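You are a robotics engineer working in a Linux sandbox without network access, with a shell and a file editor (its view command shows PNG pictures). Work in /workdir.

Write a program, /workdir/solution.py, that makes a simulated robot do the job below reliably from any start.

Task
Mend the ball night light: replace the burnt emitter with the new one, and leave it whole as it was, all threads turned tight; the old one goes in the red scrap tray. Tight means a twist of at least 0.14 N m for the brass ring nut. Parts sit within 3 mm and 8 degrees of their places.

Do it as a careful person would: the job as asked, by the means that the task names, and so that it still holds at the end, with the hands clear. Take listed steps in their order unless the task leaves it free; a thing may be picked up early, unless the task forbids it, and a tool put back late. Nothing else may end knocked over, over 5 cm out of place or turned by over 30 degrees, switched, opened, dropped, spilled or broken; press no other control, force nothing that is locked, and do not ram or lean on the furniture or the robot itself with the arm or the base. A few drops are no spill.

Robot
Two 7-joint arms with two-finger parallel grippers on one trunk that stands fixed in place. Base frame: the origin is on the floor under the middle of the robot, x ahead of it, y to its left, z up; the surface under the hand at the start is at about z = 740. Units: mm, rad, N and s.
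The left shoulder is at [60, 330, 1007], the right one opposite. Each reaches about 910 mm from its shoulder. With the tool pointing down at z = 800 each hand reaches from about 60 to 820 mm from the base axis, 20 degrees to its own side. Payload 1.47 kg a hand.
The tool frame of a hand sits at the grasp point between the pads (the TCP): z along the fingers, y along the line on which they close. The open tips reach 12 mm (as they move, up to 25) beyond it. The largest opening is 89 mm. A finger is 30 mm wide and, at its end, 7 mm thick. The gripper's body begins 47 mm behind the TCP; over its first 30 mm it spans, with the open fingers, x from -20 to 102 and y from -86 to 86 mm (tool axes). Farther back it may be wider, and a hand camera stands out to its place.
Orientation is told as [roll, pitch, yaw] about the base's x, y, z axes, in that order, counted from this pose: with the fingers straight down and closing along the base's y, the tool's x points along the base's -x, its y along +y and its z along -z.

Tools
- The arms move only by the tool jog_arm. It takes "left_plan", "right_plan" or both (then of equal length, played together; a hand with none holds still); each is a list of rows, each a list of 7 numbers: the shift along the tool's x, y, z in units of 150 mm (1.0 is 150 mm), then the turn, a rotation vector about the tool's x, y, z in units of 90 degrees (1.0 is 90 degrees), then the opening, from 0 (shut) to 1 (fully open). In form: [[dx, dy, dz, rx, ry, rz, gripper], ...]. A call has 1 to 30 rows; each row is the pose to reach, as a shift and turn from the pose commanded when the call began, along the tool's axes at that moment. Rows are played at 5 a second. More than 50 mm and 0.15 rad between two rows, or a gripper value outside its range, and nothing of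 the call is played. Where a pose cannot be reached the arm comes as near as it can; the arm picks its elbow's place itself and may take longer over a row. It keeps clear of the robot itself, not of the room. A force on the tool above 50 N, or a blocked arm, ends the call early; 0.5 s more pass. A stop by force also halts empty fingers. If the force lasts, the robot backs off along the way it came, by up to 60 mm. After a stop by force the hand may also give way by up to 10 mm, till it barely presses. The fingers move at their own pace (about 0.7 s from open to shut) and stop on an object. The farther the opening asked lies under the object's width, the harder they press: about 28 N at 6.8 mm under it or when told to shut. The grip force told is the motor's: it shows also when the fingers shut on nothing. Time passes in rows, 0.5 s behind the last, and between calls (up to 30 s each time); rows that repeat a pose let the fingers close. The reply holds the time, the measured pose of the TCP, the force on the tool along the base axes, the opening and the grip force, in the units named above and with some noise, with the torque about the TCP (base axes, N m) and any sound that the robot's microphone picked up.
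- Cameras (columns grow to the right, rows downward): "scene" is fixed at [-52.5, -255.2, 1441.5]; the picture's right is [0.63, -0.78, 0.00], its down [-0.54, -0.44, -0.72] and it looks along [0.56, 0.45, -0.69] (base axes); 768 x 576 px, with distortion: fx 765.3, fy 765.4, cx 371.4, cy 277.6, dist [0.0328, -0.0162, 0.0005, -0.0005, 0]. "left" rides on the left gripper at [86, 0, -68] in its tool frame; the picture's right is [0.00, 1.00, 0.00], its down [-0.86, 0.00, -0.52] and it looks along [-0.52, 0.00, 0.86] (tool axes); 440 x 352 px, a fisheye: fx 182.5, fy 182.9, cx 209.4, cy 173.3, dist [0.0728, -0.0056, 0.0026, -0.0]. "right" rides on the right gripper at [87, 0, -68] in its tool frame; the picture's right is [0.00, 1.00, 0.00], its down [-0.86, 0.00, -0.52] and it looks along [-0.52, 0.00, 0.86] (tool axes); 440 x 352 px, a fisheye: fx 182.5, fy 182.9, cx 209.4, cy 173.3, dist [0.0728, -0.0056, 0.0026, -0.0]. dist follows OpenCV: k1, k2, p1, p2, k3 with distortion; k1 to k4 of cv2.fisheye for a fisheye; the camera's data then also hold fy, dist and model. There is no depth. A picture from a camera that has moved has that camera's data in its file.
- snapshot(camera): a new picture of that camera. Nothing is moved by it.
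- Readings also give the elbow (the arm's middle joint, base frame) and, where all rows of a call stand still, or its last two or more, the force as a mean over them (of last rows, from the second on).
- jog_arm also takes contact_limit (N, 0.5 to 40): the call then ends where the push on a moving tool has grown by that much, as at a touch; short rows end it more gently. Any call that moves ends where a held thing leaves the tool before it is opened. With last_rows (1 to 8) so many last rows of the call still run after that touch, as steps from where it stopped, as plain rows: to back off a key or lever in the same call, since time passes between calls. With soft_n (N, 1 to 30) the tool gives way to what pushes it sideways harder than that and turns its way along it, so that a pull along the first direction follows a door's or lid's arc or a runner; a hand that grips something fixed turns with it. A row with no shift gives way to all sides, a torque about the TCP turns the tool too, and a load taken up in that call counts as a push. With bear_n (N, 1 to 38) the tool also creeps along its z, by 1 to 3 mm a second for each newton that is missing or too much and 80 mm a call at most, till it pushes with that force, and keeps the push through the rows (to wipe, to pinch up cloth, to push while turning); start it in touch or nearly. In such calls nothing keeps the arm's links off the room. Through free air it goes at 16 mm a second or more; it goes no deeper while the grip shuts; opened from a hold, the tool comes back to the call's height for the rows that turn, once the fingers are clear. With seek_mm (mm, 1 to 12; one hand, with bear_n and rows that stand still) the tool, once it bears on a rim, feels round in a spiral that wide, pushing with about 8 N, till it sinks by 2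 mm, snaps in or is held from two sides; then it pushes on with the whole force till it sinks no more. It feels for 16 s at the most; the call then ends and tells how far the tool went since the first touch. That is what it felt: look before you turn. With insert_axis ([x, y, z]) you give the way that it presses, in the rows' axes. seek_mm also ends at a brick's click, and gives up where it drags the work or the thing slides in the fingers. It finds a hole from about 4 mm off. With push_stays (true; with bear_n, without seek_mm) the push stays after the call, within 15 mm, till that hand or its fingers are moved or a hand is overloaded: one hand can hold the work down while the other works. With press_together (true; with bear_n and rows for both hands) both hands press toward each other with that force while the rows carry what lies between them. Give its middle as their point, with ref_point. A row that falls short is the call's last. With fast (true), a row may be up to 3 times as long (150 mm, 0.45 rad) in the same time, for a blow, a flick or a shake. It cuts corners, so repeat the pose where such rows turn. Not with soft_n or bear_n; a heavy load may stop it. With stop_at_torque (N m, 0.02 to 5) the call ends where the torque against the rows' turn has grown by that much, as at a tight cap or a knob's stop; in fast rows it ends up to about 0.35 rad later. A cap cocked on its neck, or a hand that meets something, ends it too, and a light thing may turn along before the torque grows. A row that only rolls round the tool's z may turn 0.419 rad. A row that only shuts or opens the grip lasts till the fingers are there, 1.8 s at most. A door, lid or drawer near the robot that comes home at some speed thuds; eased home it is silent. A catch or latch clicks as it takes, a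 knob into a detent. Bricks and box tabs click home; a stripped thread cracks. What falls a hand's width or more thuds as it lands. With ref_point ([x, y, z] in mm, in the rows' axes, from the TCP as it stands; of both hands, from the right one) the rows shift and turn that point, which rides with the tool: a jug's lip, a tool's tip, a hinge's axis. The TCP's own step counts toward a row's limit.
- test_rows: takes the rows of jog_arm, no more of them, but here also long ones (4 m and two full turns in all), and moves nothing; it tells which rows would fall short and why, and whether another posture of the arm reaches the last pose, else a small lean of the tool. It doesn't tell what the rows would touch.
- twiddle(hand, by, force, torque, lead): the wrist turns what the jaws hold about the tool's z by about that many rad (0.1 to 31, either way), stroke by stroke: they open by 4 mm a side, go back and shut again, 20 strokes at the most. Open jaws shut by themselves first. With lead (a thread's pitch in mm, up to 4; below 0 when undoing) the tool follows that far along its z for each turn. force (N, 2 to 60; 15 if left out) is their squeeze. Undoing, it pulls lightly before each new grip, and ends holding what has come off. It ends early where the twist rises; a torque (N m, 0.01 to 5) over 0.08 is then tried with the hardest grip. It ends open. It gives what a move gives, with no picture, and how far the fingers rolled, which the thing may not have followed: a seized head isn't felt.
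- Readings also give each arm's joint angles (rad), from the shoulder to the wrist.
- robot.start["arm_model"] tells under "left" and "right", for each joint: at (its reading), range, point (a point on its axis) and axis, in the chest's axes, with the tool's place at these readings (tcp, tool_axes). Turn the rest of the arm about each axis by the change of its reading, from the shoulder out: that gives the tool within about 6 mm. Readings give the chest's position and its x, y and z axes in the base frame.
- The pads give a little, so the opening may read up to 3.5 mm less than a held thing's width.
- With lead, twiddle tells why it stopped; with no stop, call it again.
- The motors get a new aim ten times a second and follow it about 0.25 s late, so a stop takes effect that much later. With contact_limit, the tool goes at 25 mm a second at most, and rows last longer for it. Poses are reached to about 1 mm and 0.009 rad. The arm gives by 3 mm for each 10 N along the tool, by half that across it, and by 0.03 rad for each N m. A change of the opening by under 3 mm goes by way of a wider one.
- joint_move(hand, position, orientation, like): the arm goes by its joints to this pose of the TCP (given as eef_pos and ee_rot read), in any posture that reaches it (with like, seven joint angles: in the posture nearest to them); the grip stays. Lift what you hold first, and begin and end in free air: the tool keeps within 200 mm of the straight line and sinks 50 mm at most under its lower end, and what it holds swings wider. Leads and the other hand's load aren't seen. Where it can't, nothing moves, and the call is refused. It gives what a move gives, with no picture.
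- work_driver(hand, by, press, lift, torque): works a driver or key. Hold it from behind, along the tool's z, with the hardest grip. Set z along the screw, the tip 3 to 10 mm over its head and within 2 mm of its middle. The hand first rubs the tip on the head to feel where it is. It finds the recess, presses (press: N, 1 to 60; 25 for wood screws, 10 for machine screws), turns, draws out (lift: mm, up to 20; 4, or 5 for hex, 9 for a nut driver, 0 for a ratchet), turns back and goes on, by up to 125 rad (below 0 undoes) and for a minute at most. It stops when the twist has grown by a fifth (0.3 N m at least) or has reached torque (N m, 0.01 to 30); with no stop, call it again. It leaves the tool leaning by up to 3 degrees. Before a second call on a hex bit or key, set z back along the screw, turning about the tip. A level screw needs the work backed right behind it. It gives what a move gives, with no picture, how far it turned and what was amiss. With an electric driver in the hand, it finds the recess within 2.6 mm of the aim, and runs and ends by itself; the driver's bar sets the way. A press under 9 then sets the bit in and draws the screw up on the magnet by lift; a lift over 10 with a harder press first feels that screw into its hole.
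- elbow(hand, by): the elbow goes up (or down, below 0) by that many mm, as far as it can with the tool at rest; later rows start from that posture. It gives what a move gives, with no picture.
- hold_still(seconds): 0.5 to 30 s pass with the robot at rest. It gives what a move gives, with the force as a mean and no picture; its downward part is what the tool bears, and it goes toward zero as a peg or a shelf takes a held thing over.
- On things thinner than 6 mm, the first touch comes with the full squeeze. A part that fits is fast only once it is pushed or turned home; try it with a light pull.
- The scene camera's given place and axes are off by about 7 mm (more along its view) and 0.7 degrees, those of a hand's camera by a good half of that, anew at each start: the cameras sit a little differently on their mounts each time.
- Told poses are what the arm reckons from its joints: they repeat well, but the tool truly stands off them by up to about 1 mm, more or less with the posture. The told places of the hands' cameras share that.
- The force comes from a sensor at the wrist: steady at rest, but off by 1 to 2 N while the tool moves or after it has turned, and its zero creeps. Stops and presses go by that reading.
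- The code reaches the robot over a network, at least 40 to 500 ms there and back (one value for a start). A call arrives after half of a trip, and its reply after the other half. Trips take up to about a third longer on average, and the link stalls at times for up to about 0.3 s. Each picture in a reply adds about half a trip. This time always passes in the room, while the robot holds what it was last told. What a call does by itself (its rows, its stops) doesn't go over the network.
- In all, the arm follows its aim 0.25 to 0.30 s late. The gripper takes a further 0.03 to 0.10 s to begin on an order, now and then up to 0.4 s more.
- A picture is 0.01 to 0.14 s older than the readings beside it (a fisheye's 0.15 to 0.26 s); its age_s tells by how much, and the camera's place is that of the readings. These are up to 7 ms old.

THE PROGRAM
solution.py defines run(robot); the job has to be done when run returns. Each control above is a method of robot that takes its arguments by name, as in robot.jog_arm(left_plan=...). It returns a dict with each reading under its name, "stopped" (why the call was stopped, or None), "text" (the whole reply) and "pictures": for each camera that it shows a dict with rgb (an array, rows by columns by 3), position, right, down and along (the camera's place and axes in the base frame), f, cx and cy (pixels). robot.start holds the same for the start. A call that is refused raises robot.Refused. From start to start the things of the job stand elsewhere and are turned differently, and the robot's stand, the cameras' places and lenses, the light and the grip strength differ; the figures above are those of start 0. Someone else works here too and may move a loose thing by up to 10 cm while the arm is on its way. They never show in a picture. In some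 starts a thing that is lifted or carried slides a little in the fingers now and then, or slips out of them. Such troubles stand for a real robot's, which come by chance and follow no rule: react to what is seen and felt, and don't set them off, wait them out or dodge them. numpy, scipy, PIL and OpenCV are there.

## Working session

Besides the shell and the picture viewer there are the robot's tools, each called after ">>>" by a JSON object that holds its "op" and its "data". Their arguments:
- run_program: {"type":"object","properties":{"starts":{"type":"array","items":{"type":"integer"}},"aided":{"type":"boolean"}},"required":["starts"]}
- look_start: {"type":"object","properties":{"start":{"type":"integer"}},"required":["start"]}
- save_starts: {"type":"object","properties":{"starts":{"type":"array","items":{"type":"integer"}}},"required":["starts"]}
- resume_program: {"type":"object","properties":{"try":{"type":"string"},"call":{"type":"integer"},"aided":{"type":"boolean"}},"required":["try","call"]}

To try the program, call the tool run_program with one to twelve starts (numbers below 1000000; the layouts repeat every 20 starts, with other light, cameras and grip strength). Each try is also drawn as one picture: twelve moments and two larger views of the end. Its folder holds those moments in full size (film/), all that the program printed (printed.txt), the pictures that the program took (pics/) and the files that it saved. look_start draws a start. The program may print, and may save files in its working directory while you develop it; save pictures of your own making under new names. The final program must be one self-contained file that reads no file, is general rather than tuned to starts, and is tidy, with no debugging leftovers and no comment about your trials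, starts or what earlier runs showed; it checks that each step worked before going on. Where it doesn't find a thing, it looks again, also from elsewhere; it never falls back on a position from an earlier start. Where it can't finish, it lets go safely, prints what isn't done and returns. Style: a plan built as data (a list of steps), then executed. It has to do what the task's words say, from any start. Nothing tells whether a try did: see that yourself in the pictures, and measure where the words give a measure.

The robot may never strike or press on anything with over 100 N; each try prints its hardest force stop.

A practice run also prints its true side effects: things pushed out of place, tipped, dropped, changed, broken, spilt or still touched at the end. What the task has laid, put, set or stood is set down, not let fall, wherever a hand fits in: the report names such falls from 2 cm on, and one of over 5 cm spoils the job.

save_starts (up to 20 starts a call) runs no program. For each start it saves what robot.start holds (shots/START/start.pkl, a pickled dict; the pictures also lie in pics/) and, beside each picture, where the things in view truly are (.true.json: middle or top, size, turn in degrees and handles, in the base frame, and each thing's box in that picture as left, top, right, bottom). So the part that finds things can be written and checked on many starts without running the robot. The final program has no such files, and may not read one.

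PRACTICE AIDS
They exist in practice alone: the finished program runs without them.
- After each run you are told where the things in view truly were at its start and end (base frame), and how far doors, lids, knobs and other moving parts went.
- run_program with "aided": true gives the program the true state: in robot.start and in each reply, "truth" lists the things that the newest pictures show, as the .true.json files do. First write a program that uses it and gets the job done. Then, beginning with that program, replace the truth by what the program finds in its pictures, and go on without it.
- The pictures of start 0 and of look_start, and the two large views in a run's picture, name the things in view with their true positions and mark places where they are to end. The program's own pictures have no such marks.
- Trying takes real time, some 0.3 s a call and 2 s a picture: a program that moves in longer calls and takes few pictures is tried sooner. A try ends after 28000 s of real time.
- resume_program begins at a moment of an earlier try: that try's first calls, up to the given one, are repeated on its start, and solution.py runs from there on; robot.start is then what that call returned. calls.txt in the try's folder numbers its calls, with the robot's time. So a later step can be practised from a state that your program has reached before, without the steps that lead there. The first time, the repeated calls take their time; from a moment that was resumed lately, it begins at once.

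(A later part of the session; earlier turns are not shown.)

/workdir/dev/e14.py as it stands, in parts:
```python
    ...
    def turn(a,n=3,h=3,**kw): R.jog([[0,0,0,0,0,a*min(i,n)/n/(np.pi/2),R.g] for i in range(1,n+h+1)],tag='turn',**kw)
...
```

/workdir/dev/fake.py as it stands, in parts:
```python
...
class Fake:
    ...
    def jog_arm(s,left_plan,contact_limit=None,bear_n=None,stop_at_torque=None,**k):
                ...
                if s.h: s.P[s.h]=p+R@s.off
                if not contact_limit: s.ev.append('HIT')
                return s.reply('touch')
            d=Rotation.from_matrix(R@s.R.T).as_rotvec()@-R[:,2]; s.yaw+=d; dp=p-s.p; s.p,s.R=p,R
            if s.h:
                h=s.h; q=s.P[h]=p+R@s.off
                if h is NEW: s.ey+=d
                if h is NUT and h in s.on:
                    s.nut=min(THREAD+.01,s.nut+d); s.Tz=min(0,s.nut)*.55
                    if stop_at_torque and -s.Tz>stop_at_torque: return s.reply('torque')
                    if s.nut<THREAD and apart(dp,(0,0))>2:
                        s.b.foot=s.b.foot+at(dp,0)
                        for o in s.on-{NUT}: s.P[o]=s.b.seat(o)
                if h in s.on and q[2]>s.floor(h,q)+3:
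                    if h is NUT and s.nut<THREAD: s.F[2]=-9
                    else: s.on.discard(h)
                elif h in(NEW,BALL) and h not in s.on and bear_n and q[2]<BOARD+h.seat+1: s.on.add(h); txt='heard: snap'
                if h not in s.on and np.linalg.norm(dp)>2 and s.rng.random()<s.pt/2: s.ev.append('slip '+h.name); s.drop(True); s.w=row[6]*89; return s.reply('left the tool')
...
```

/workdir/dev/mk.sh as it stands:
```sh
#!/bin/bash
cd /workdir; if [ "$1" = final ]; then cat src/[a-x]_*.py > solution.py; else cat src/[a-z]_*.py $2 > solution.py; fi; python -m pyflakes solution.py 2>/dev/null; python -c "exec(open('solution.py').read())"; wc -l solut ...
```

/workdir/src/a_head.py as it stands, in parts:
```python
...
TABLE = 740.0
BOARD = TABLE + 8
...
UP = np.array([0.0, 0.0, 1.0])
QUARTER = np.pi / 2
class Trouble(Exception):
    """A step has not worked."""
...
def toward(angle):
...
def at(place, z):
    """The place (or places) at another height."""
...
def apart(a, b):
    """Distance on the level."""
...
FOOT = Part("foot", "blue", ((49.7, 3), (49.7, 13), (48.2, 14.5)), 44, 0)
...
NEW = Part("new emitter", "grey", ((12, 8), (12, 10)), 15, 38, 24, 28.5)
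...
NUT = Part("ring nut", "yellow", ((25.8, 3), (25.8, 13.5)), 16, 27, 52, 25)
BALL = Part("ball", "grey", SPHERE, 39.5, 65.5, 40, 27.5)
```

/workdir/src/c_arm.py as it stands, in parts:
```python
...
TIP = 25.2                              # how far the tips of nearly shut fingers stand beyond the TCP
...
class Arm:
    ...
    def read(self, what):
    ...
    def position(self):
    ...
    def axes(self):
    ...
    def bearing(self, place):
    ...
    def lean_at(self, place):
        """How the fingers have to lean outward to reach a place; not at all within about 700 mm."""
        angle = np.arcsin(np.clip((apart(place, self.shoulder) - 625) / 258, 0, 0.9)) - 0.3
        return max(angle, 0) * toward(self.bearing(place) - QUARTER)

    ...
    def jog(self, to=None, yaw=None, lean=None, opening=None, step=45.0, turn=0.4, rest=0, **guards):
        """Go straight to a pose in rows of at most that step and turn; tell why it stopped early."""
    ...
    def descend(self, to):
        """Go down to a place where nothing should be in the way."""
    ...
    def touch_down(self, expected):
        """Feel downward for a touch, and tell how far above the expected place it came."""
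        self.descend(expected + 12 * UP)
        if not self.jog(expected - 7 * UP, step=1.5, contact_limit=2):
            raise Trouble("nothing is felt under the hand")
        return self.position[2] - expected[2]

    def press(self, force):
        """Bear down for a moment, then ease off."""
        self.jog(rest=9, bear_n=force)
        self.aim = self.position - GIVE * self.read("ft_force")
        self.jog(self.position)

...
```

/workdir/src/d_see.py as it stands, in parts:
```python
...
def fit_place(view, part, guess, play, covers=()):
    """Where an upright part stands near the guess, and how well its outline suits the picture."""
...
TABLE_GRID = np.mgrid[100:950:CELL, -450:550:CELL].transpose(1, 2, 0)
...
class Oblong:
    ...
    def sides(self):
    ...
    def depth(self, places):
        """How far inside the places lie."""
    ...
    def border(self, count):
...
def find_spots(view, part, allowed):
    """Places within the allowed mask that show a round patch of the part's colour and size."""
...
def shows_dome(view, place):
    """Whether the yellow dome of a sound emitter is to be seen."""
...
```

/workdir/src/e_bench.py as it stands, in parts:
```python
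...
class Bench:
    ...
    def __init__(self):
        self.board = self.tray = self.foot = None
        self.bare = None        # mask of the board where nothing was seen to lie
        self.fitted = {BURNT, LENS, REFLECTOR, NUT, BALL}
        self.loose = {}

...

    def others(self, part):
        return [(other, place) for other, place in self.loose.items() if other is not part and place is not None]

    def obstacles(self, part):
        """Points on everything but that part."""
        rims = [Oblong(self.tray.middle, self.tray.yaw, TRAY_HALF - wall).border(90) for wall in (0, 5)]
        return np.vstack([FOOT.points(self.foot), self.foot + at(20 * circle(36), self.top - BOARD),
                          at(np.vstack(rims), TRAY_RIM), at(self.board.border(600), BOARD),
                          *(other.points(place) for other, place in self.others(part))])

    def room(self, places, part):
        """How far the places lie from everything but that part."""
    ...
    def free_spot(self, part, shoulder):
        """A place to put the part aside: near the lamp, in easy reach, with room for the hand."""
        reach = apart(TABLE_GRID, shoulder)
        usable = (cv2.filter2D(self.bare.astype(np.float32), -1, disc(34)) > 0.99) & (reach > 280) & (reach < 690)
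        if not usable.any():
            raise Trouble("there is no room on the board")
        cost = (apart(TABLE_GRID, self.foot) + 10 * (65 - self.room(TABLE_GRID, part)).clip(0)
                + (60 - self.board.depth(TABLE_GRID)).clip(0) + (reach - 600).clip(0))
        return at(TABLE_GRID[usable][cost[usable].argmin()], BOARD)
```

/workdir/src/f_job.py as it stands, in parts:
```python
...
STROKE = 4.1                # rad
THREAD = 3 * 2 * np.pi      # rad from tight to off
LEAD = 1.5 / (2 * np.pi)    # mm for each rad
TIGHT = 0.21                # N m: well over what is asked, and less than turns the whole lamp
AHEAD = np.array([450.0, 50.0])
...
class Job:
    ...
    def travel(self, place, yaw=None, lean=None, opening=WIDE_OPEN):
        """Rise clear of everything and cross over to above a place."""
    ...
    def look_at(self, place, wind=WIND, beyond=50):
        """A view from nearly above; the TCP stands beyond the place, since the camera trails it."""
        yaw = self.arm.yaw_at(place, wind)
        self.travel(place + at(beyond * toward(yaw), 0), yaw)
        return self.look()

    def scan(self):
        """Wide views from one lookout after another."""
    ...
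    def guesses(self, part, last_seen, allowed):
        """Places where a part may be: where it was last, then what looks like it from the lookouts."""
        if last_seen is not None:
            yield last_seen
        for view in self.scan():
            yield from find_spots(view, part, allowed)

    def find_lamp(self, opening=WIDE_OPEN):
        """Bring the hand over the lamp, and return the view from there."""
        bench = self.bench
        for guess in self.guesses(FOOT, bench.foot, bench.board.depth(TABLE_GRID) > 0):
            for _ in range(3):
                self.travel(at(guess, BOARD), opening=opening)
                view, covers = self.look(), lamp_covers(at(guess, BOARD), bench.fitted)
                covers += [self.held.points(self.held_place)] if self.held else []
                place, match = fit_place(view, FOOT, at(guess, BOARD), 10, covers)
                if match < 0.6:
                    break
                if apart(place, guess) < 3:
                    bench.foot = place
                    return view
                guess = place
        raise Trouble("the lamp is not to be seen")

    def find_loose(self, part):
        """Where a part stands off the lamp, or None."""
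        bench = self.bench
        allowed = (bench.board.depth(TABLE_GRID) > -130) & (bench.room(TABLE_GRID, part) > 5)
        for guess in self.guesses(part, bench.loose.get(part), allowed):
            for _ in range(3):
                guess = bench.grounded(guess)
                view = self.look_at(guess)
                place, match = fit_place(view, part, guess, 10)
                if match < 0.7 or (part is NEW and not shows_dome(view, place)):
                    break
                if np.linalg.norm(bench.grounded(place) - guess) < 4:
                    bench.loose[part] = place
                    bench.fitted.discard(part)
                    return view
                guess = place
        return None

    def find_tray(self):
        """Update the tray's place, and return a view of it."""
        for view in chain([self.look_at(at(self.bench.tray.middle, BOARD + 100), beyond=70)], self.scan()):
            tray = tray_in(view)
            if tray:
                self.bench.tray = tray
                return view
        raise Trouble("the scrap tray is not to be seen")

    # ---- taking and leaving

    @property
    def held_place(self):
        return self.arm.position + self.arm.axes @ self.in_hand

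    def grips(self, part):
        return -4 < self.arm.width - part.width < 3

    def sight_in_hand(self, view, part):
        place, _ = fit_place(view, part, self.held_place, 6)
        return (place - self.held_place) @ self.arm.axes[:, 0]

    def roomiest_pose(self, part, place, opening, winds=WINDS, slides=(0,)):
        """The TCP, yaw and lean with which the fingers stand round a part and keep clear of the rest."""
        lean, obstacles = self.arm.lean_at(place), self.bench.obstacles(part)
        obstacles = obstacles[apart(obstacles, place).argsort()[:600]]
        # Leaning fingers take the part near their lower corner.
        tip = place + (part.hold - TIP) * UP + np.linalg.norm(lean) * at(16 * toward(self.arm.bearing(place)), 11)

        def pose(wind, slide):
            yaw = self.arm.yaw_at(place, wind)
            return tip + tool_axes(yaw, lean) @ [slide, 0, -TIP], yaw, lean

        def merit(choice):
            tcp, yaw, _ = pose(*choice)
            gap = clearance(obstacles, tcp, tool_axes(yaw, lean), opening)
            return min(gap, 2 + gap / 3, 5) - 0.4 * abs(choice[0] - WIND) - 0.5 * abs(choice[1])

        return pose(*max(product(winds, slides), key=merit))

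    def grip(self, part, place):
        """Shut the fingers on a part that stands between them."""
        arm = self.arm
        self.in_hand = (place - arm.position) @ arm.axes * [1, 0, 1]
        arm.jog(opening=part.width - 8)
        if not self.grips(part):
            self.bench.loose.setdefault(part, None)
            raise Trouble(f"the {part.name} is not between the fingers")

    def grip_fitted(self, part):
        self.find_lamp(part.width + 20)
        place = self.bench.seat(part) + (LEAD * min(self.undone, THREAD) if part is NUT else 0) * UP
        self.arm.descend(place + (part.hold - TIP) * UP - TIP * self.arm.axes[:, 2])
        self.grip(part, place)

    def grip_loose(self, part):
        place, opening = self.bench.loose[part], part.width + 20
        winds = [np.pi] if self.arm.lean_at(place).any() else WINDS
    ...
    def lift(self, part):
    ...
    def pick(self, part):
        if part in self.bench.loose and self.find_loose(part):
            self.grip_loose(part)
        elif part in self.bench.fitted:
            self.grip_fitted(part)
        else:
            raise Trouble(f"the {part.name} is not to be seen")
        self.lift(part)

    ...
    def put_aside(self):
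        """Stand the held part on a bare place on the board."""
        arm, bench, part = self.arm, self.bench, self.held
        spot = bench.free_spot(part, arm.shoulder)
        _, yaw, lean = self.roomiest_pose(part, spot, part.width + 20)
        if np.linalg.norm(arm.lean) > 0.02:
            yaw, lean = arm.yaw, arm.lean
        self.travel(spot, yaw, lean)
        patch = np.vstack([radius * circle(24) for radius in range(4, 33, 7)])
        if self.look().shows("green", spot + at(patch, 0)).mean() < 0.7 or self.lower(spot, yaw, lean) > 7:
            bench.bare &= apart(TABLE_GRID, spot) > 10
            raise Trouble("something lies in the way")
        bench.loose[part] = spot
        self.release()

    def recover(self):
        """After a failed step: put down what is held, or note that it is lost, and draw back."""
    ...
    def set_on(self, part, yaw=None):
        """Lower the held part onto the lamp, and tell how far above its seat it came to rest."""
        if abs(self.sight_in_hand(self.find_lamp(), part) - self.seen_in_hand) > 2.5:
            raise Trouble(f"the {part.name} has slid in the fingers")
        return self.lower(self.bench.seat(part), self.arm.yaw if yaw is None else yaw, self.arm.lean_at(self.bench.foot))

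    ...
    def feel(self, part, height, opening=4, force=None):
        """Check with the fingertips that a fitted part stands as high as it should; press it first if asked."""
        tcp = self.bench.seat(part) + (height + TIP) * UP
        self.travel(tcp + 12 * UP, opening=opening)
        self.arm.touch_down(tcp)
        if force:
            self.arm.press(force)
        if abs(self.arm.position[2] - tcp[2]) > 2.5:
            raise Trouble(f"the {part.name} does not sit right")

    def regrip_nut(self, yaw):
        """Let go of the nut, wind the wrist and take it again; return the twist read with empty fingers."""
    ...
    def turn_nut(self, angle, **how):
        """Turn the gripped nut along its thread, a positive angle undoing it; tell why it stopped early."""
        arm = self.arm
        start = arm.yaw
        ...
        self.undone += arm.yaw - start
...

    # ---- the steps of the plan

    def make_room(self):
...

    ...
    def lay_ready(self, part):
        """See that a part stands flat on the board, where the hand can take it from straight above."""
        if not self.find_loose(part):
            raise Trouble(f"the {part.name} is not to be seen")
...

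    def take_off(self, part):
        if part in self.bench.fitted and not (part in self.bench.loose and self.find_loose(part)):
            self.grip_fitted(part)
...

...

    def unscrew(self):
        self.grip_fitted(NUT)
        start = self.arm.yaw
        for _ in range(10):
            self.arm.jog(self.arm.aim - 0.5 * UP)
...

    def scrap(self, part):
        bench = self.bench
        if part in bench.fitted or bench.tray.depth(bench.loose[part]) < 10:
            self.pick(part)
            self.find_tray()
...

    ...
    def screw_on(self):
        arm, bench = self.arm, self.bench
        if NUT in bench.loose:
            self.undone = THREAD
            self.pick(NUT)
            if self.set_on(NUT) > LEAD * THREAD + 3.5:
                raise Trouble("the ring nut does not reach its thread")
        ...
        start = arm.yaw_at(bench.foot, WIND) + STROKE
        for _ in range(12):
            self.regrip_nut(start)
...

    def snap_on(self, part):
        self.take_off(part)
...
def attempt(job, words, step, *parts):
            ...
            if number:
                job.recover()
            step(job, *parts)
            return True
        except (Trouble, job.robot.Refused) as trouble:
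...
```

```bash
cd /workdir && python - <<'EOF'
def edit(p,*pairs):
    s=open(p).read()
    for a,b in pairs:
        if isinstance(a,tuple):
            i=s.index(a[0]); j=s.index(a[1],i); s=s[:i]+b+s[j:]
        else:
            assert s.count(a)==1,(a,s.count(a)); s=s.replace(a,b)
    open(p,'w').write(s)
import inspect
open('dev/ed.py','w').write('''def edit(p,*pairs):
    p='/workdir/src/'+p; s=open(p).read()
    for a,b in pairs:
        if isinstance(a,tuple):
            i=s.index(a[0]); j=s.index(a[1],i); s=s[:i]+b+s[j:]
        else:
            assert s.count(a)==1,(a,s.count(a)); s=s.replace(a,b)
    open(p,'w').write(s)
''')
edit('src/a_head.py',('65.5, 40, 27.5)','65.5, 40, 33)'))
edit('src/c_arm.py',
(('        angle = np.arcsin(np.clip','    @property\n    def wind'),'''        excess = apart(place, self.shoulder) + 0.3 * max(place[2] - 890, 0) - 700
        return np.clip(excess / 220, 0, 0.7) * toward(self.bearing(place) - QUARTER)

'''),
(('        if not self.jog(expected - 7','    def press'),'''        above = 12
        for _ in range(4):
            if not self.jog(expected - 7 * UP, step=1.5, contact_limit=2):
                raise Trouble("nothing is felt under the hand")
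            before, above = above, self.position[2] - expected[2]
            if above < 2 or above > before - 1:     # an early touch counts only if it comes twice
                break
        return above

'''))
edit('src/e_bench.py',
('''    def others(self''','''    @property
    def backward(self):
        """The way across the board, toward the leaflet that leans behind it."""
        return self.board.sides[1] * np.sign(self.board.sides[1, 0])

    def behind(self, places):
        """How far behind the board the places lie."""
        return (places[..., :2] - self.board.middle) @ self.backward - self.board.half[1]

    def others(self'''),
('''        return np.vstack([FOOT''','''        border = self.board.border(600)
        leaflet = [at(border[self.behind(border) > -1] + (25 + rise / 2) * self.backward, TABLE + rise)
                   for rise in range(20, 160, 30)]
        return np.vstack([FOOT'''),
('at(self.board.border(600), BOARD),','at(border, BOARD), *leaflet,'),
('''        return [(other, place) for other, place in self.loose.items() if other is not part and place is not None]''','''        return [(other, place) for other, place in self.loose.items() if other is not part and place is not None]'''),
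)
edit('src/f_job.py',
('''        self.travel(place + at(beyond * toward(yaw), 0), yaw)
''','''        tcp = place + at(beyond * toward(yaw), 0)
        if self.bench.board:
            tcp[:2] -= max(self.bench.behind(tcp) + 25, 0) * self.bench.backward
        self.travel(tcp, yaw)
'''),
(('        for view in self.scan():\n            yield from','    def find_lamp'),'''        for view in self.scan():
            for spot in find_spots(view, part, allowed):
                if fit_place(view, part, at(spot, BOARD), 6)[1] > 0.3:
                    yield spot

'''),
(('        """Where a part stands off','        for guess in self.guesses(part'),'''        """If a part stands off the lamp, update its place and return a view of it."""
        bench = self.bench
        if part not in bench.loose:
            return None
        allowed = ((bench.board.depth(TABLE_GRID) > -130) & (bench.behind(TABLE_GRID) < 15)
                   & (bench.room(TABLE_GRID, part) > 5))
'''),
("                if match < 0.7 or (part is NEW and not shows_dome(view, place)):","                if not (match > 0.35 and shows_dome(view, place) if part is NEW else match > 0.7):"),
("        obstacles = obstacles[apart(obstacles, place).argsort()[:600]]\n","        obstacles = obstacles[apart(obstacles, place).argsort()[:1500]]\n"),
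('''            self.bench.loose.setdefault(part, None)
            raise''','''            raise'''),
('''        self.arm.descend(place + (part.hold - TIP) * UP - TIP * self.arm.axes[:, 2])
        self.grip(part, place)
''','''        self.arm.descend(place + (part.hold - TIP) * UP - TIP * self.arm.axes[:, 2])
        self.bench.loose[part] = None       # in doubt until it is felt
        self.grip(part, place)
        del self.bench.loose[part]
'''),
("        if part in self.bench.loose and self.find_loose(part):\n            self.grip_loose","        if self.find_loose(part):\n            self.grip_loose"),
("not (part in self.bench.loose and self.find_loose(part)):","not self.find_loose(part):"),
("self.seen_in_hand) > 2.5:","self.seen_in_hand) > 3:"),
('''        if abs(self.arm.position[2] - tcp[2]) > 2.5:
''','''        above = self.arm.position[2] - tcp[2]
        self.arm.jog(self.arm.aim + 8 * UP)
        if abs(above) > 2.5:
'''),
('''    def unscrew(self):
''','''    def unscrew(self):
        if self.find_loose(NUT):
            return
'''),
('''    # ---- the steps of the plan
''','''    def pull_tight(self):
        """Turn the nut on in small steps, each weighed at rest, and tell whether it has got tight."""
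        idle = self.regrip_nut(self.arm.yaw)
        for number in range(8):
            self.turn_nut(-0.06, rest=2)
            twist = self.arm.twist - idle
            if twist > TIGHT or (number and twist < 0.06):
                break
        return twist > TIGHT

    # ---- the steps of the plan
'''),
(('        if NUT in bench.loose:','            if self.set_on(NUT)'),'''        if self.find_loose(NUT):
            self.undone = THREAD
            self.grip_loose(NUT)
            self.lift(NUT)
'''),
(('        for _ in range(12):','    def snap_on'),'''        for _ in range(14):
            self.regrip_nut(start)
            # The twist reading drifts as the wrist turns, so the thread's end gets a short stroke of its own.
            free = min(self.undone - 0.8, STROKE)
            if free > 0.3:
                resists = any(self.turn_nut(-free / 2, turn=0.14, stop_at_torque=0.12) for _ in range(2))
            else:
                resists = self.turn_nut(-1.0, turn=0.07, stop_at_torque=0.1)
            if resists and self.pull_tight():
                arm.jog(opening=NUT.width + 18)
                if self.undone < 1.5:
                    return
                self.unscrew()
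                raise Trouble("the ring nut jams on its thread")
        raise Trouble("the ring nut does not get tight")

'''),
("TIGHT = 0.21 ","TIGHT = 0.215"),
)
edit('src/e_bench.py',("self.loose = {}","self.loose = {NEW: None}"))
EOF
sed -i 's/^TIGHT = 0.215 */TIGHT = 0.215               /' src/f_job.py
dev/mk.sh; export OMP_NUM_THREADS=1; time (seq 0 19 | xargs -P2 -I{} python dev/fake.py {} {} 0.012)
```

```text
1165 solution.py
1 1 FAIL 1095 836 47 5 ['slip ring nut', 'move ball', 'move ball', 'move ball', 'move ball', 'move ball', 'move ball'] ['Could not screw the ring nut tight: the ring nut does not get tight', 'Could not screw the ring nut tight: the ring nut does not get tight', 'Could not screw the ring nut tight: the ring nut does not get tight', 'Not done: screw the ring nut tight; snap on the ball; take the hand clear']
0 0 FAIL 962 716 58 7 ['move ball', 'move ring nut', 'slip reflector', 'slip burnt emitter', 'slip ring nut', 'slip ring nut', 'move ring nut', 'move ball', 'move ball', 'move ball', 'move ball', 'move ball', 'move ball', 'move ball', 'move ball', 'move ball', 'move ball'] ['Could not screw the ring nut tight: the ring nut does not get tight', 'Could not screw the ring nut tight: the ring nut does not get tight', 'Could not screw the ring nut tight: the ring nut does not get tight', 'Not done: screw the ring nut tight; snap on the ball; take the hand clear']
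2 2 FAIL 1115 850 55 6 ['slip lens', 'move ball', 'move ball', 'move ball', 'slip ring nut', 'move ball', 'move ball', 'move ball', 'move ball', 'move ball', 'move ball', 'move ball', 'move ball', 'move ball'] ['Could not screw the ring nut tight: the ring nut does not get tight', 'Could not screw the ring nut tight: the ring nut does not get tight', 'Could not screw the ring nut tight: the ring nut does not get tight', 'Not done: screw the ring nut tight; snap on the ball; take the hand clear']
3 3 FAIL 1306 1020 57 7 ['move new emitter', 'slip burnt emitter', 'move new emitter', 'slip new emitter', 'move ball', 'move ball', 'move ball', 'move ball', 'move ball', 'move ball', 'move ball', 'move ball', 'move ball'] ['Could not screw the ring nut tight: the ring nut does not get tight', 'Could not screw the ring nut tight: the ring nut does not get tight', 'Could not screw the ring nut tight: the ring nut does not get tight', 'Not done: screw the ring nut tight; snap on the ball; take the hand clear']
4 4 FAIL 1251 979 45 6 ['slip ring nut', 'move ball', 'move ball', 'move ball', 'move ball', 'move ball', 'move ball', 'move ball', 'move ball', 'move ball', 'move ball', 'move ball'] ['Could not screw the ring nut tight: the ring nut does not get tight', 'Could not screw the ring nut tight: the ring nut does not get tight', 'Could not screw the ring nut tight: the ring nut does not get tight', 'Not done: screw the ring nut tight; snap on the ball; take the hand clear']
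5 5 FAIL 1086 833 50 5 ['move ring nut', 'slip ring nut', 'move ball', 'move ball', 'move ball', 'move ball', 'move ball', 'move ball', 'move ball', 'move ball', 'move ball'] ['Could not screw the ring nut tight: the ring nut does not get tight', 'Could not screw the ring nut tight: the ring nut does not get tight', 'Could not screw the ring nut tight: the ring nut does not get tight', 'Not done: screw the ring nut tight; snap on the ball; take the hand clear']
7 7 FAIL 1254 982 45 5 ['move new emitter', 'move ball', 'move ball', 'move ball', 'move ball', 'move ball', 'move ball', 'move ball', 'move ball', 'move ball', 'move ball'] ['Could not screw the ring nut tight: the ring nut does not get tight', 'Could not screw the ring nut tight: the ring nut does not get tight', 'Could not screw the ring nut tight: the ring nut does not get tight', 'Not done: screw the ring nut tight; snap on the ball; take the hand clear']
6 6 FAIL 1278 999 50 6 ['slip burnt emitter', 'move new emitter', 'move ball', 'move ball', 'move ball', 'move ball', 'move ball', 'move ball'] ['Could not screw the ring nut tight: the ring nut does not get tight', 'Could not screw the ring nut tight: the ring nut does not get tight', 'Could not screw the ring nut tight: the ring nut does not get tight', 'Not done: screw the ring nut tight; snap on the ball; take the hand clear']
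8 8 FAIL 1278 991 45 5 ['move ball', 'move ball', 'move ball', 'move ball', 'move ball', 'move ball'] ['Could not screw the ring nut tight: the ring nut does not get tight', 'Could not screw the ring nut tight: the ring nut does not get tight', 'Could not screw the ring nut tight: the ring nut does not get tight', 'Not done: screw the ring nut tight; snap on the ball; take the hand clear']
9 9 FAIL 1091 847 59 7 ['slip ball', 'move new emitter', 'slip ring nut', 'move new emitter', 'move ring nut', 'move ring nut', 'slip ring nut', 'move ball', 'move ball', 'move ball'] ['Could not screw the ring nut tight: the ring nut does not get tight', 'Could not screw the ring nut tight: the ring nut does not get tight', 'Could not screw the ring nut tight: the ring nut does not get tight', 'Not done: screw the ring nut tight; snap on the ball; take the hand clear']
10 10 FAIL 1291 995 47 5 ['move new emitter', 'move ball', 'move ball', 'move ball', 'move ball', 'move ball', 'move ball', 'move ball', 'move ball', 'move ball'] ['Could not screw the ring nut tight: the ring nut does not get tight', 'Could not screw the ring nut tight: the ring nut does not get tight', 'Could not screw the ring nut tight: the ring nut does not get tight', 'Not done: screw the ring nut tight; snap on the ball; take the hand clear']
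11 11 FAIL 1270 993 48 6 ['slip lens', 'move ball', 'move ball', 'move ball', 'move ball', 'move ball', 'move ball', 'move ball', 'move ball', 'move ball', 'move ball', 'move ball'] ['Could not screw the ring nut tight: the ring nut does not get tight', 'Could not screw the ring nut tight: the ring nut does not get tight', 'Could not screw the ring nut tight: the ring nut does not get tight', 'Not done: screw the ring nut tight; snap on the ball; take the hand clear']
12 12 FAIL 1341 1044 64 10 ['slip new emitter', 'move new emitter', 'slip ring nut', 'slip reflector', 'move ring nut', 'move new emitter', 'slip new emitter', 'move ball', 'move ball', 'move ball', 'move ball', 'move ball', 'move ball', 'move ball', 'move ball'] ['Could not screw the ring nut tight: the ring nut does not get tight', 'Could not screw the ring nut tight: the ring nut does not get tight', 'Could not screw the ring nut tight: the ring nut does not get tight', 'Not done: screw the ring nut tight; snap on the ball; take the hand clear']
13 13 FAIL 1289 995 47 5 ['move new emitter', 'move ball', 'move ball', 'move ball', 'move ball', 'move ball', 'move ball', 'move ball', 'move ball'] ['Could not screw the ring nut tight: the ring nut does not get tight', 'Could not screw the ring nut tight: the ring nut does not get tight', 'Could not screw the ring nut tight: the ring nut does not get tight', 'Not done: screw the ring nut tight; snap on the ball; take the hand clear']
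14 14 FAIL 1278 998 50 7 ['slip ring nut', 'move ring nut', 'slip lens', 'move ball', 'move ball', 'move ball', 'move ball', 'move ball', 'move ball', 'move ball', 'move ball', 'move ball', 'move ball'] ['Could not screw the ring nut tight: the ring nut does not get tight', 'Could not screw the ring nut tight: the ring nut does not get tight', 'Could not screw the ring nut tight: the ring nut does not get tight', 'Not done: screw the ring nut tight; snap on the ball; take the hand clear']
15 15 FAIL 1277 998 54 7 ['slip ball', 'move new emitter', 'slip ring nut', 'move ring nut', 'move ball', 'move ball', 'move ball', 'move ball', 'move ball', 'move ball', 'move ball', 'move ball', 'move ball', 'move ball', 'move ball', 'move ball'] ['Could not screw the ring nut tight: the ring nut does not get tight', 'Could not screw the ring nut tight: the ring nut does not get tight', 'Could not screw the ring nut tight: the ring nut does not get tight', 'Not done: screw the ring nut tight; snap on the ball; take the hand clear']
17 17 FAIL 1257 981 45 5 ['move ball', 'move ball', 'move ring nut', 'move ball', 'move ball', 'move ball', 'move ball', 'move ball', 'move ball', 'move ball', 'move ball', 'move ball', 'move ball', 'move ball', 'move ball', 'move ball'] ['Could not screw the ring nut tight: the ring nut does not get tight', 'Could not screw the ring nut tight: the ring nut does not get tight', 'Could not screw the ring nut tight: the ring nut does not get tight', 'Not done: screw the ring nut tight; snap on the ball; take the hand clear']
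16 16 FAIL 1276 1002 57 7 ['slip ball', 'slip ring nut', 'move new emitter', 'move lens', 'move reflector', 'move reflector', 'move ball', 'move ball', 'move ball', 'move ball', 'move ball', 'move ball', 'move ball', 'move ball', 'move ball', 'move ball', 'move ball', 'move ball'] ['Could not screw the ring nut tight: the ring nut does not get tight', 'Could not screw the ring nut tight: the ring nut does not get tight', 'Could not screw the ring nut tight: the ring nut does not get tight', 'Not done: screw the ring nut tight; snap on the ball; take the hand clear']
19 19 FAIL 304 186 37 5 ['move ball', 'move ball', 'move ball', 'move ring nut', 'move lens'] ['Could not put back the lens: touch', 'Could not put back the lens: touch', 'Could not put back the lens: touch', 'Not done: put back the lens; put back the reflector; screw the ring nut tight; snap on the']
18 18 FAIL 1256 981 45 5 ['move new emitter', 'move new emitter', 'move new emitter', 'move ball', 'move ball', 'move ball', 'move ball', 'move ball'] ['Could not screw the ring nut tight: the ring nut does not get tight', 'Could not screw the ring nut tight: the ring nut does not get tight', 'Could not screw the ring nut tight: the ring nut does not get tight', 'Not done: screw the ring nut tight; snap on the ball; take the hand clear']
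real	1m1.370s
user	1m55.757s
sys	0m2.890s
```

```bash
cd /workdir && sed -i 's/s.Tz=min(0,s.nut)\*.55/s.Tz=-min(0,s.nut)*.55/; s/and -s.Tz>stop_at_torque/and s.Tz>stop_at_torque/; s/len(L)-1,F.ev,.*/len(L)-1,len(F.ev),[e for e in F.ev if e[0] in "HF"],"" if ok and "mended" in L[-1] else (F.ev[-3:],L[-3:-1]))/' dev/fake.py && python - <<'EOF'
exec(open('dev/ed.py').read())
edit('f_job.py',
(('        for number in range(8):\n            self.turn_nut(-0.06','    # ---- the steps'),'''        twists = []
        while len(twists) < 2 or (len(twists) < 10 and max(twists) > 0.06):
            self.turn_nut(-0.06, rest=2)
            twists.append(self.arm.twist - idle)
            # A twist that stays level means that the whole lamp begins to turn.
            if twists[-1] > 1.5 * TIGHT or sum(twist > 1.2 * TIGHT for twist in twists) > 3:
                return True
        return False

'''),
(("TIGHT = 0.215","AHEAD"),"TIGHT = 0.14                # N m\n"),
('''    # ---- taking and leaving
''','''    def take_stock(self):
        """Look whether everything is still where it was."""
        bench = self.bench
        if bench.tray:
            self.find_lamp()
            self.find_tray()
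            for part, place in bench.others(None):
                if bench.tray.depth(place) < 0:
                    self.find_loose(part)

    # ---- taking and leaving
'''),
('''                job.recover()
''','''                job.recover()
                job.take_stock()
'''),
('''        if part in bench.fitted or bench.tray.depth(bench.loose[part]) < 10:
''','''        if part in bench.fitted:
            self.find_loose(part)
        if part in bench.fitted or bench.tray.depth(bench.loose[part]) < 10:
'''))
EOF
dev/mk.sh; export OMP_NUM_THREADS=1; time (seq 0 19 | xargs -P2 -I{} python dev/fake.py {} {} 0.012)
```

```text
1180 solution.py
1 1 OK 485 302 54 1 3 [] 
0 0 OK 489 305 58 1 5 [] 
3 3 OK 519 333 67 2 3 [] 
2 2 OK 563 352 74 3 4 [] 
4 4 OK 454 285 51 1 2 [] 
5 5 OK 492 309 62 1 3 [] 
7 7 OK 442 274 44 0 2 [] 
6 6 OK 516 333 68 2 4 [] 
8 8 OK 466 283 44 0 0 [] 
9 9 FAIL 292 198 53 10 6 [] (['move ball', 'move ball', 'move ball'], ['Could not let go: touch', 'Could not let go: touch'])
10 10 OK 485 291 48 0 3 [] 
11 11 OK 499 318 61 2 3 [] 
12 12 OK 612 377 78 3 5 [] 
13 13 OK 526 323 61 1 4 [] 
14 14 OK 503 318 63 2 3 [] 
15 15 OK 483 304 56 2 2 [] 
17 17 OK 463 285 50 0 3 [] 
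16 16 OK 488 319 65 2 4 [] 
18 18 OK 443 273 44 0 3 [] 
19 19 OK 498 310 60 1 5 [] 
real	1m4.360s
user	2m2.434s
sys	0m2.807s
```

```bash
cd /workdir && python - <<'EOF'
exec(open('dev/ed.py').read())
edit('f_job.py',
('''        self.travel(spot, yaw, lean)
''','''        self.travel(spot, yaw, lean)
        bench.shunned.append(spot)      # until it has proved good
'''),
('''            bench.bare &= apart(TABLE_GRID, spot) > 10
''',''),
('''        bench.loose[part] = spot
''','''        bench.loose[part] = bench.shunned.pop()
'''))
edit('e_bench.py',
('''        self.fitted = {''','''        self.shunned = []       # places where something unknown was in the way
        self.fitted = {'''),
('''        if not usable.any():''','''        for place in self.shunned:
            usable &= apart(TABLE_GRID, place) > 50
        if not usable.any():'''))
EOF
dev/mk.sh; python dev/fake.py 9 9 0.012
```

```text
1183 solution.py
9 9 OK 502 318 65 2 5 [] 
```

>>> {"op": "run_program", "data": {"starts": [32,40,43,44,45,46,49,51,53,55,57,58], "aided": true}}

```text
start 32: the program ran to its end; ended at 138 s after 78 calls; force stops 0; side effects: none; picture: runs/021_start32/film.png
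truly, at the start (base frame, mm): night light foot middle [708.0, 33.0, 770.0], turned -128.0 degrees; silver reflector middle [708.0, 33.0, 803.0], turned -128.0 degrees; new emitter middle [582.0, -75.0, 751.0], turned 117.0 degrees; brass ring nut middle [708.0, 33.0, 783.0], turned -128.0 degrees; night light ball middle [708.0, 33.0, 834.0], turned -128.0 degrees; red scrap tray top [700.0, -170.0, 752.0], turned 89.0 degrees; red scrap tray middle [700.0, -170.0, 759.0], turned 89.0 degrees
truly, at the end (base frame, mm): night light foot middle [708.0, 33.0, 770.0], turned -128.0 degrees; silver reflector middle [708.0, 33.0, 803.0], turned -128.0 degrees; new emitter middle [582.0, -75.0, 751.0], turned 117.0 degrees; brass ring nut middle [708.0, 33.0, 783.0], turned -128.0 degrees; night light ball middle [708.0, 33.0, 834.0], turned -128.0 degrees; red scrap tray top [700.0, -170.0, 752.0], turned 89.0 degrees; red scrap tray middle [700.0, -170.0, 759.0], turned 89.0 degrees; green project board middle [718.0, 39.0, 748.0], turned -92.0 degrees
Could not lay the new emitter ready: stopped in row 25 (left hand): the force on the tool 
Could not lay the new emitter ready: stopped in row 25 (left hand): the force on the tool 
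Could not lay the new emitter ready: stopped in row 25 (left hand): the force on the tool 
Could not lay the new emitter ready: stopped in row 25 (left hand): the force on the tool 
Could not lay the new emitter ready: the left arm does not reach [583. -74. 768.]
Not done: lay the new emitter ready; take off the ball; have the lamp within reach; unscre

start 40: the program ran to its end; ended at 393 s after 243 calls; force stops 0; side effects: night hood is still touched; picture: runs/021_start40/film.png
truly, at the start (base frame, mm): night light foot middle [383.0, 83.0, 770.0], turned -41.0 degrees; silver reflector middle [383.0, 83.0, 803.0], turned -41.0 degrees; new emitter middle [337.0, -101.0, 755.0], turned 61.0 degrees; brass ring nut middle [383.0, 83.0, 783.0], turned -41.0 degrees; night light ball middle [383.0, 83.0, 834.0], turned -41.0 degrees; red scrap tray top [481.0, -59.0, 752.0], turned 5.0 degrees; red scrap tray middle [481.0, -59.0, 759.0], turned 5.0 degrees; green project board middle [425.0, 12.0, 748.0], turned -87.0 degrees; night light leaflet middle [716.0, 41.0, 873.0], turned -99.0 degrees
truly, at the end (base frame, mm): night light foot middle [383.0, 83.0, 770.0], turned -41.0 degrees; frosted lens middle [383.0, 83.0, 802.0], turned -35.0 degrees; silver reflector middle [394.0, -169.0, 767.0], turned -57.0 degrees; new emitter middle [383.0, 83.0, 793.0], turned 139.0 degrees; brass ring nut middle [363.0, -30.0, 756.0], turned 169.0 degrees; night light ball middle [412.0, 194.0, 768.0], turned -25.0 degrees; burnt emitter middle [480.0, -60.0, 759.0], turned 16.0 degrees; red scrap tray top [481.0, -59.0, 752.0], turned 5.0 degrees; red scrap tray middle [481.0, -59.0, 759.0], turned 5.0 degrees; green project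 board middle [425.0, 12.0, 748.0], turned -87.0 degrees; night light leaflet middle [716.0, 41.0, 873.0], turned -99.0 degrees
Could not put back the reflector: the reflector has slid in the fingers
Could not put back the reflector: something lies in the way
Could not put back the reflector: something lies in the way
Could not put back the reflector: something lies in the way
Could not put back the reflector: something lies in the way
Could not let go: something lies in the way
Could not let go: something lies in the way
Could not let go: something lies in the way
Could not let go: something lies in the way
Could not let go: something lies in the way
Not done: put back the reflector; screw the ring nut tight; snap on the ball; take the han

start 43: the program ran to its end; ended at 492 s after 273 calls; force stops 0; side effects: none; picture: runs/021_start43/film.png
truly, at the start (base frame, mm): night light foot middle [393.0, 108.0, 770.0], turned -53.0 degrees; silver reflector middle [393.0, 108.0, 803.0], turned -53.0 degrees; new emitter middle [521.0, 58.0, 755.0], turned 55.0 degrees; brass ring nut middle [393.0, 108.0, 783.0], turned -53.0 degrees; night light ball middle [393.0, 108.0, 834.0], turned -53.0 degrees; red scrap tray top [480.0, -36.0, 752.0], turned 123.0 degrees; red scrap tray middle [480.0, -36.0, 759.0], turned 123.0 degrees; green project board middle [445.0, 137.0, 748.0], turned -87.0 degrees; night light leaflet middle [737.0, 33.0, 873.0], turned -82.0 degrees
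truly, at the end (base frame, mm): night light foot middle [392.0, 108.0, 770.0], turned -53.0 degrees; silver reflector middle [392.0, 108.0, 803.0], turned -54.0 degrees; brass ring nut middle [392.0, 108.0, 783.0], turned 168.0 degrees; night light ball middle [392.0, 108.0, 834.0], turned -53.0 degrees; burnt emitter middle [480.0, -36.0, 759.0], turned -62.0 degrees; red scrap tray top [480.0, -36.0, 752.0], turned 123.0 degrees; green project board middle [445.0, 137.0, 748.0], turned -87.0 degrees; red scrap tray middle [480.0, -36.0, 759.0], turned 123.0 degrees; night light leaflet middle [737.0, 33.0, 873.0], turned -82.0 degrees
The night light is mended.

start 44: the program ran to its end; ended at 450 s after 273 calls; force stops 0; side effects: none; picture: runs/021_start44/film.png
truly, at the start (base frame, mm): night light foot middle [425.0, 117.0, 770.0], turned -43.0 degrees; silver reflector middle [425.0, 117.0, 803.0], turned -43.0 degrees; new emitter middle [537.0, 48.0, 755.0], turned -34.0 degrees; brass ring nut middle [425.0, 117.0, 783.0], turned -43.0 degrees; night light ball middle [425.0, 117.0, 834.0], turned -43.0 degrees; red scrap tray top [359.0, -144.0, 752.0], turned -19.0 degrees; red scrap tray middle [359.0, -144.0, 759.0], turned -19.0 degrees; night light leaflet middle [732.0, 38.0, 873.0], turned -79.0 degrees; green project board middle [444.0, 79.0, 748.0], turned -89.0 degrees
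truly, at the end (base frame, mm): night light foot middle [425.0, 117.0, 770.0], turned -44.0 degrees; silver reflector middle [425.0, 117.0, 803.0], turned -43.0 degrees; brass ring nut middle [425.0, 117.0, 783.0], turned -176.0 degrees; night light ball middle [425.0, 117.0, 834.0], turned -43.0 degrees; burnt emitter middle [359.0, -144.0, 759.0], turned -13.0 degrees; red scrap tray top [359.0, -144.0, 752.0], turned -19.0 degrees; green project board middle [444.0, 79.0, 748.0], turned -89.0 degrees; red scrap tray middle [359.0, -144.0, 759.0], turned -19.0 degrees; night light leaflet middle [732.0, 38.0, 873.0], turned -79.0 degrees
The night light is mended.

start 45: the program ran to its end; ended at 646 s after 429 calls; force stops 0; side effects: none; picture: runs/021_start45/film.png
truly, at the start (base frame, mm): night light foot middle [408.0, 99.0, 770.0], turned -109.0 degrees; silver reflector middle [408.0, 99.0, 803.0], turned -109.0 degrees; new emitter middle [316.0, -144.0, 755.0], turned -91.0 degrees; brass ring nut middle [408.0, 99.0, 783.0], turned -109.0 degrees; night light ball middle [408.0, 99.0, 834.0], turned -109.0 degrees; red scrap tray top [416.0, -34.0, 752.0], turned 139.0 degrees; red scrap tray middle [416.0, -34.0, 759.0], turned 139.0 degrees; green project board middle [379.0, 62.0, 748.0], turned -91.0 degrees; night light leaflet middle [706.0, 142.0, 873.0], turned -78.0 degrees
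truly, at the end (base frame, mm): night light foot middle [408.0, 99.0, 770.0], turned -109.0 degrees; silver reflector middle [408.0, 99.0, 803.0], turned -108.0 degrees; brass ring nut middle [408.0, 99.0, 783.0], turned 117.0 degrees; night light ball middle [367.0, 206.0, 768.0], turned -72.0 degrees; burnt emitter middle [417.0, -35.0, 759.0], turned -99.0 degrees; red scrap tray top [417.0, -34.0, 752.0], turned 139.0 degrees; green project board middle [379.0, 62.0, 748.0], turned -91.0 degrees; red scrap tray middle [417.0, -34.0, 759.0], turned 139.0 degrees; night light leaflet middle [706.0, 142.0, 873.0], turned -78.0 degrees
Could not put back the lens: stopped in row 8 (left hand): the force on the tool changed b
Could not snap on the ball: the ball does not snap on
Could not snap on the ball: the ball does not snap on
Could not snap on the ball: the ball does not snap on
Could not snap on the ball: the ball does not snap on
Could not snap on the ball: the ball does not snap on
Not done: snap on the ball; take the hand clear

start 46: the program ran to its end; ended at 451 s after 271 calls; force stops 0; side effects: none; picture: runs/021_start46/film.png
truly, at the start (base frame, mm): night light foot middle [452.0, 63.0, 770.0], turned -83.0 degrees; silver reflector middle [452.0, 63.0, 803.0], turned -83.0 degrees; new emitter middle [348.0, 91.0, 755.0], turned -104.0 degrees; brass ring nut middle [452.0, 63.0, 783.0], turned -83.0 degrees; night light ball middle [452.0, 63.0, 834.0], turned -83.0 degrees; red scrap tray top [348.0, -105.0, 752.0], turned 160.0 degrees; red scrap tray middle [348.0, -105.0, 759.0], turned 160.0 degrees; green project board middle [420.0, 96.0, 748.0], turned -95.0 degrees; night light leaflet middle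 [730.0, 28.0, 873.0], turned -78.0 degrees
truly, at the end (base frame, mm): night light foot middle [451.0, 63.0, 770.0], turned -83.0 degrees; silver reflector middle [452.0, 64.0, 803.0], turned -83.0 degrees; brass ring nut middle [451.0, 63.0, 783.0], turned 136.0 degrees; night light ball middle [452.0, 64.0, 834.0], turned -84.0 degrees; burnt emitter middle [348.0, -105.0, 759.0], turned -53.0 degrees; red scrap tray top [348.0, -105.0, 752.0], turned 160.0 degrees; green project board middle [421.0, 96.0, 748.0], turned -95.0 degrees; red scrap tray middle [348.0, -105.0, 759.0], turned 160.0 degrees; night light leaflet middle [730.0, 28.0, 873.0], turned -78.0 degrees
The night light is mended.

start 49: the program ran to its end; ended at 601 s after 323 calls; force stops 0; side effects: none; picture: runs/021_start49/film.png
truly, at the start (base frame, mm): night light foot middle [375.0, 98.0, 770.0], turned -100.0 degrees; silver reflector middle [375.0, 98.0, 803.0], turned -100.0 degrees; new emitter middle [502.0, 88.0, 755.0], turned 22.0 degrees; brass ring nut middle [375.0, 98.0, 783.0], turned -100.0 degrees; night light ball middle [375.0, 98.0, 834.0], turned -100.0 degrees; red scrap tray top [373.0, -114.0, 752.0], turned -35.0 degrees; red scrap tray middle [373.0, -114.0, 759.0], turned -35.0 degrees; green project board middle [428.0, 101.0, 748.0], turned -92.0 degrees; night light leaflet middle [687.0, 103.0, 873.0], turned -92.0 degrees
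truly, at the end (base frame, mm): night light foot middle [375.0, 98.0, 770.0], turned -100.0 degrees; silver reflector middle [375.0, 98.0, 803.0], turned -99.0 degrees; brass ring nut middle [375.0, 98.0, 783.0], turned 124.0 degrees; night light ball middle [375.0, 98.0, 834.0], turned -100.0 degrees; burnt emitter middle [374.0, -114.0, 759.0], turned -84.0 degrees; red scrap tray top [373.0, -114.0, 752.0], turned -35.0 degrees; green project board middle [428.0, 100.0, 748.0], turned -92.0 degrees; red scrap tray middle [373.0, -114.0, 759.0], turned -35.0 degrees; night light leaflet middle [687.0, 103.0, 873.0], turned -92.0 degrees
Could not screw the ring nut tight: the ring nut has slid in the fingers
Could not screw the ring nut tight: the ring nut has slid in the fingers
The night light is mended.

start 51: the program ran to its end; ended at 882 s after 450 calls; force stops 0; side effects: none; picture: runs/021_start51/film.png
truly, at the start (base frame, mm): night light foot middle [455.0, 65.0, 770.0], turned -102.0 degrees; silver reflector middle [455.0, 65.0, 803.0], turned -102.0 degrees; new emitter middle [336.0, 48.0, 755.0], turned -126.0 degrees; brass ring nut middle [455.0, 65.0, 783.0], turned -102.0 degrees; night light ball middle [455.0, 65.0, 834.0], turned -102.0 degrees; red scrap tray top [462.0, -82.0, 752.0], turned -90.0 degrees; green project board middle [412.0, 108.0, 748.0], turned -90.0 degrees; red scrap tray middle [462.0, -82.0, 759.0], turned -90.0 degrees; night light leaflet middle [681.0, 126.0, 873.0], turned -93.0 degrees
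truly, at the end (base frame, mm): night light foot middle [455.0, 65.0, 770.0], turned -102.0 degrees; silver reflector middle [455.0, 65.0, 803.0], turned -104.0 degrees; brass ring nut middle [455.0, 65.0, 783.0], turned 117.0 degrees; night light ball middle [455.0, 65.0, 834.0], turned -103.0 degrees; burnt emitter middle [461.0, -81.0, 759.0], turned -142.0 degrees; red scrap tray top [463.0, -82.0, 752.0], turned -90.0 degrees; green project board middle [412.0, 108.0, 748.0], turned -90.0 degrees; red scrap tray middle [463.0, -82.0, 759.0], turned -90.0 degrees; night light leaflet middle [681.0, 126.0, 873.0], turned -93.0 degrees
Could not put back the reflector: the reflector is not between the fingers
Could not put back the reflector: the left arm does not reach [149. 453. 841.]
Could not put back the reflector: the left arm does not reach [170. 391. 841.]
Could not screw the ring nut tight: the ring nut has slid in the fingers
Could not snap on the ball: the ball does not snap on
The night light is mended.

start 53: the program ran to its end; ended at 267 s after 128 calls; force stops 0; side effects: none; picture: runs/021_start53/film.png
truly, at the start (base frame, mm): night light foot middle [442.0, 135.0, 770.0], turned -72.0 degrees; silver reflector middle [442.0, 135.0, 803.0], turned -72.0 degrees; new emitter middle [298.0, 64.0, 747.0], turned 176.0 degrees; brass ring nut middle [442.0, 135.0, 783.0], turned -72.0 degrees; night light ball middle [442.0, 135.0, 834.0], turned -72.0 degrees; red scrap tray top [408.0, -99.0, 752.0], turned -179.0 degrees; red scrap tray middle [408.0, -99.0, 759.0], turned -179.0 degrees; green project board middle [473.0, 123.0, 748.0], turned -90.0 degrees; night light leaflet middle [743.0, 87.0, 873.0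], turned -100.0 degrees
truly, at the end (base frame, mm): night light foot middle [440.0, 135.0, 770.0], turned -71.0 degrees; frosted lens middle [493.0, 181.0, 762.0], turned -66.0 degrees; silver reflector middle [493.0, 182.0, 765.0], turned -12.0 degrees; new emitter middle [508.0, 41.0, 755.0], turned -168.0 degrees; brass ring nut middle [473.0, 314.0, 756.0], turned 177.0 degrees; night light ball middle [414.0, 247.0, 768.0], turned -48.0 degrees; burnt emitter middle [440.0, 135.0, 793.0], turned -71.0 degrees; red scrap tray top [408.0, -99.0, 752.0], turned -179.0 degrees; green project board middle [473.0, 123.0, 748.0], turned -90.0 degrees; night light leaflet middle [743.0, 87.0, 873.0], turned -100.0 degrees
Could not unscrew the ring nut: stopped in row 16 (left hand): the force on the tool chang
Could not unscrew the ring nut: stopped in row 15 (left hand): the force on the tool chang
Could not unscrew the ring nut: stopped in row 15 (left hand): the force on the tool chang
Could not unscrew the ring nut: stopped in row 15 (left hand): the force on the tool chang
Could not unscrew the ring nut: stopped in row 15 (left hand): the force on the tool chang
Could not let go: stopped in row 15 (left hand): the force on the tool changed by as much 
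Not done: unscrew the ring nut; take off the reflector; take off the lens; put the burnt e

start 55: the program ran to its end; ended at 443 s after 275 calls; force stops 0; side effects: none; picture: runs/021_start55/film.png
truly, at the start (base frame, mm): night light foot middle [366.0, 92.0, 770.0], turned -74.0 degrees; silver reflector middle [366.0, 92.0, 803.0], turned -74.0 degrees; new emitter middle [460.0, 97.0, 755.0], turned 131.0 degrees; brass ring nut middle [366.0, 92.0, 783.0], turned -74.0 degrees; night light ball middle [366.0, 92.0, 834.0], turned -74.0 degrees; red scrap tray top [360.0, -162.0, 752.0], turned -82.0 degrees; red scrap tray middle [360.0, -162.0, 759.0], turned -82.0 degrees; green project board middle [413.0, 62.0, 748.0], turned -94.0 degrees; night light leaflet middle [718.0, 166.0, 873.0], turned -100.0 degrees
truly, at the end (base frame, mm): night light foot middle [366.0, 93.0, 770.0], turned -74.0 degrees; silver reflector middle [366.0, 93.0, 803.0], turned -58.0 degrees; brass ring nut middle [366.0, 93.0, 783.0], turned 148.0 degrees; night light ball middle [366.0, 93.0, 834.0], turned -74.0 degrees; burnt emitter middle [360.0, -162.0, 759.0], turned -101.0 degrees; red scrap tray top [360.0, -162.0, 752.0], turned -82.0 degrees; green project board middle [413.0, 62.0, 748.0], turned -94.0 degrees; red scrap tray middle [360.0, -162.0, 759.0], turned -82.0 degrees; night light leaflet middle [718.0, 166.0, 873.0], turned -100.0 degrees
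The night light is mended.

start 57: the program ran to its end; ended at 493 s after 305 calls; force stops 0; side effects: none; picture: runs/021_start57/film.png
truly, at the start (base frame, mm): night light foot middle [459.0, 121.0, 770.0], turned -147.0 degrees; silver reflector middle [459.0, 121.0, 803.0], turned -147.0 degrees; new emitter middle [417.0, 18.0, 755.0], turned -160.0 degrees; brass ring nut middle [459.0, 121.0, 783.0], turned -147.0 degrees; night light ball middle [459.0, 121.0, 834.0], turned -147.0 degrees; red scrap tray top [306.0, -75.0, 752.0], turned -170.0 degrees; red scrap tray middle [306.0, -75.0, 759.0], turned -170.0 degrees; green project board middle [429.0, 79.0, 748.0], turned -94.0 degrees; night light leaflet middle [738.0, 119.0, 873.0], turned -92.0 degrees
truly, at the end (base frame, mm): night light foot middle [459.0, 121.0, 770.0], turned -145.0 degrees; silver reflector middle [459.0, 122.0, 803.0], turned -148.0 degrees; brass ring nut middle [459.0, 121.0, 783.0], turned 66.0 degrees; night light ball middle [459.0, 122.0, 834.0], turned -148.0 degrees; burnt emitter middle [306.0, -76.0, 759.0], turned -90.0 degrees; red scrap tray top [306.0, -75.0, 752.0], turned -170.0 degrees; green project board middle [429.0, 79.0, 748.0], turned -94.0 degrees; night light leaflet middle [738.0, 119.0, 873.0], turned -92.0 degrees; red scrap tray middle [306.0, -75.0, 759.0], turned -170.0 degrees
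Could not screw the ring nut tight: stopped in row 8 (left hand): the force on the tool ch
The night light is mended.

start 58: the program ran to its end; ended at 455 s after 272 calls; force stops 0; side effects: none; picture: runs/021_start58/film.png
truly, at the start (base frame, mm): night light foot middle [449.0, 61.0, 770.0], turned -77.0 degrees; silver reflector middle [449.0, 61.0, 803.0], turned -77.0 degrees; new emitter middle [554.0, 30.0, 755.0], turned 138.0 degrees; brass ring nut middle [449.0, 61.0, 783.0], turned -77.0 degrees; night light ball middle [449.0, 61.0, 834.0], turned -77.0 degrees; red scrap tray top [504.0, -81.0, 752.0], turned -107.0 degrees; red scrap tray middle [504.0, -81.0, 759.0], turned -107.0 degrees; green project board middle [464.0, 66.0, 748.0], turned -85.0 degrees; night light leaflet middle [773.0, 163.0, 873.0], turned -103.0 degrees
truly, at the end (base frame, mm): night light foot middle [449.0, 63.0, 770.0], turned -75.0 degrees; silver reflector middle [448.0, 63.0, 803.0], turned -75.0 degrees; brass ring nut middle [449.0, 63.0, 783.0], turned 147.0 degrees; night light ball middle [448.0, 63.0, 834.0], turned -76.0 degrees; burnt emitter middle [505.0, -80.0, 759.0], turned -136.0 degrees; red scrap tray top [505.0, -81.0, 752.0], turned -107.0 degrees; green project board middle [465.0, 66.0, 748.0], turned -85.0 degrees; red scrap tray middle [505.0, -81.0, 759.0], turned -107.0 degrees; night light leaflet middle [773.0, 163.0, 873.0], turned -103.0 degrees
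The night light is mended.
```

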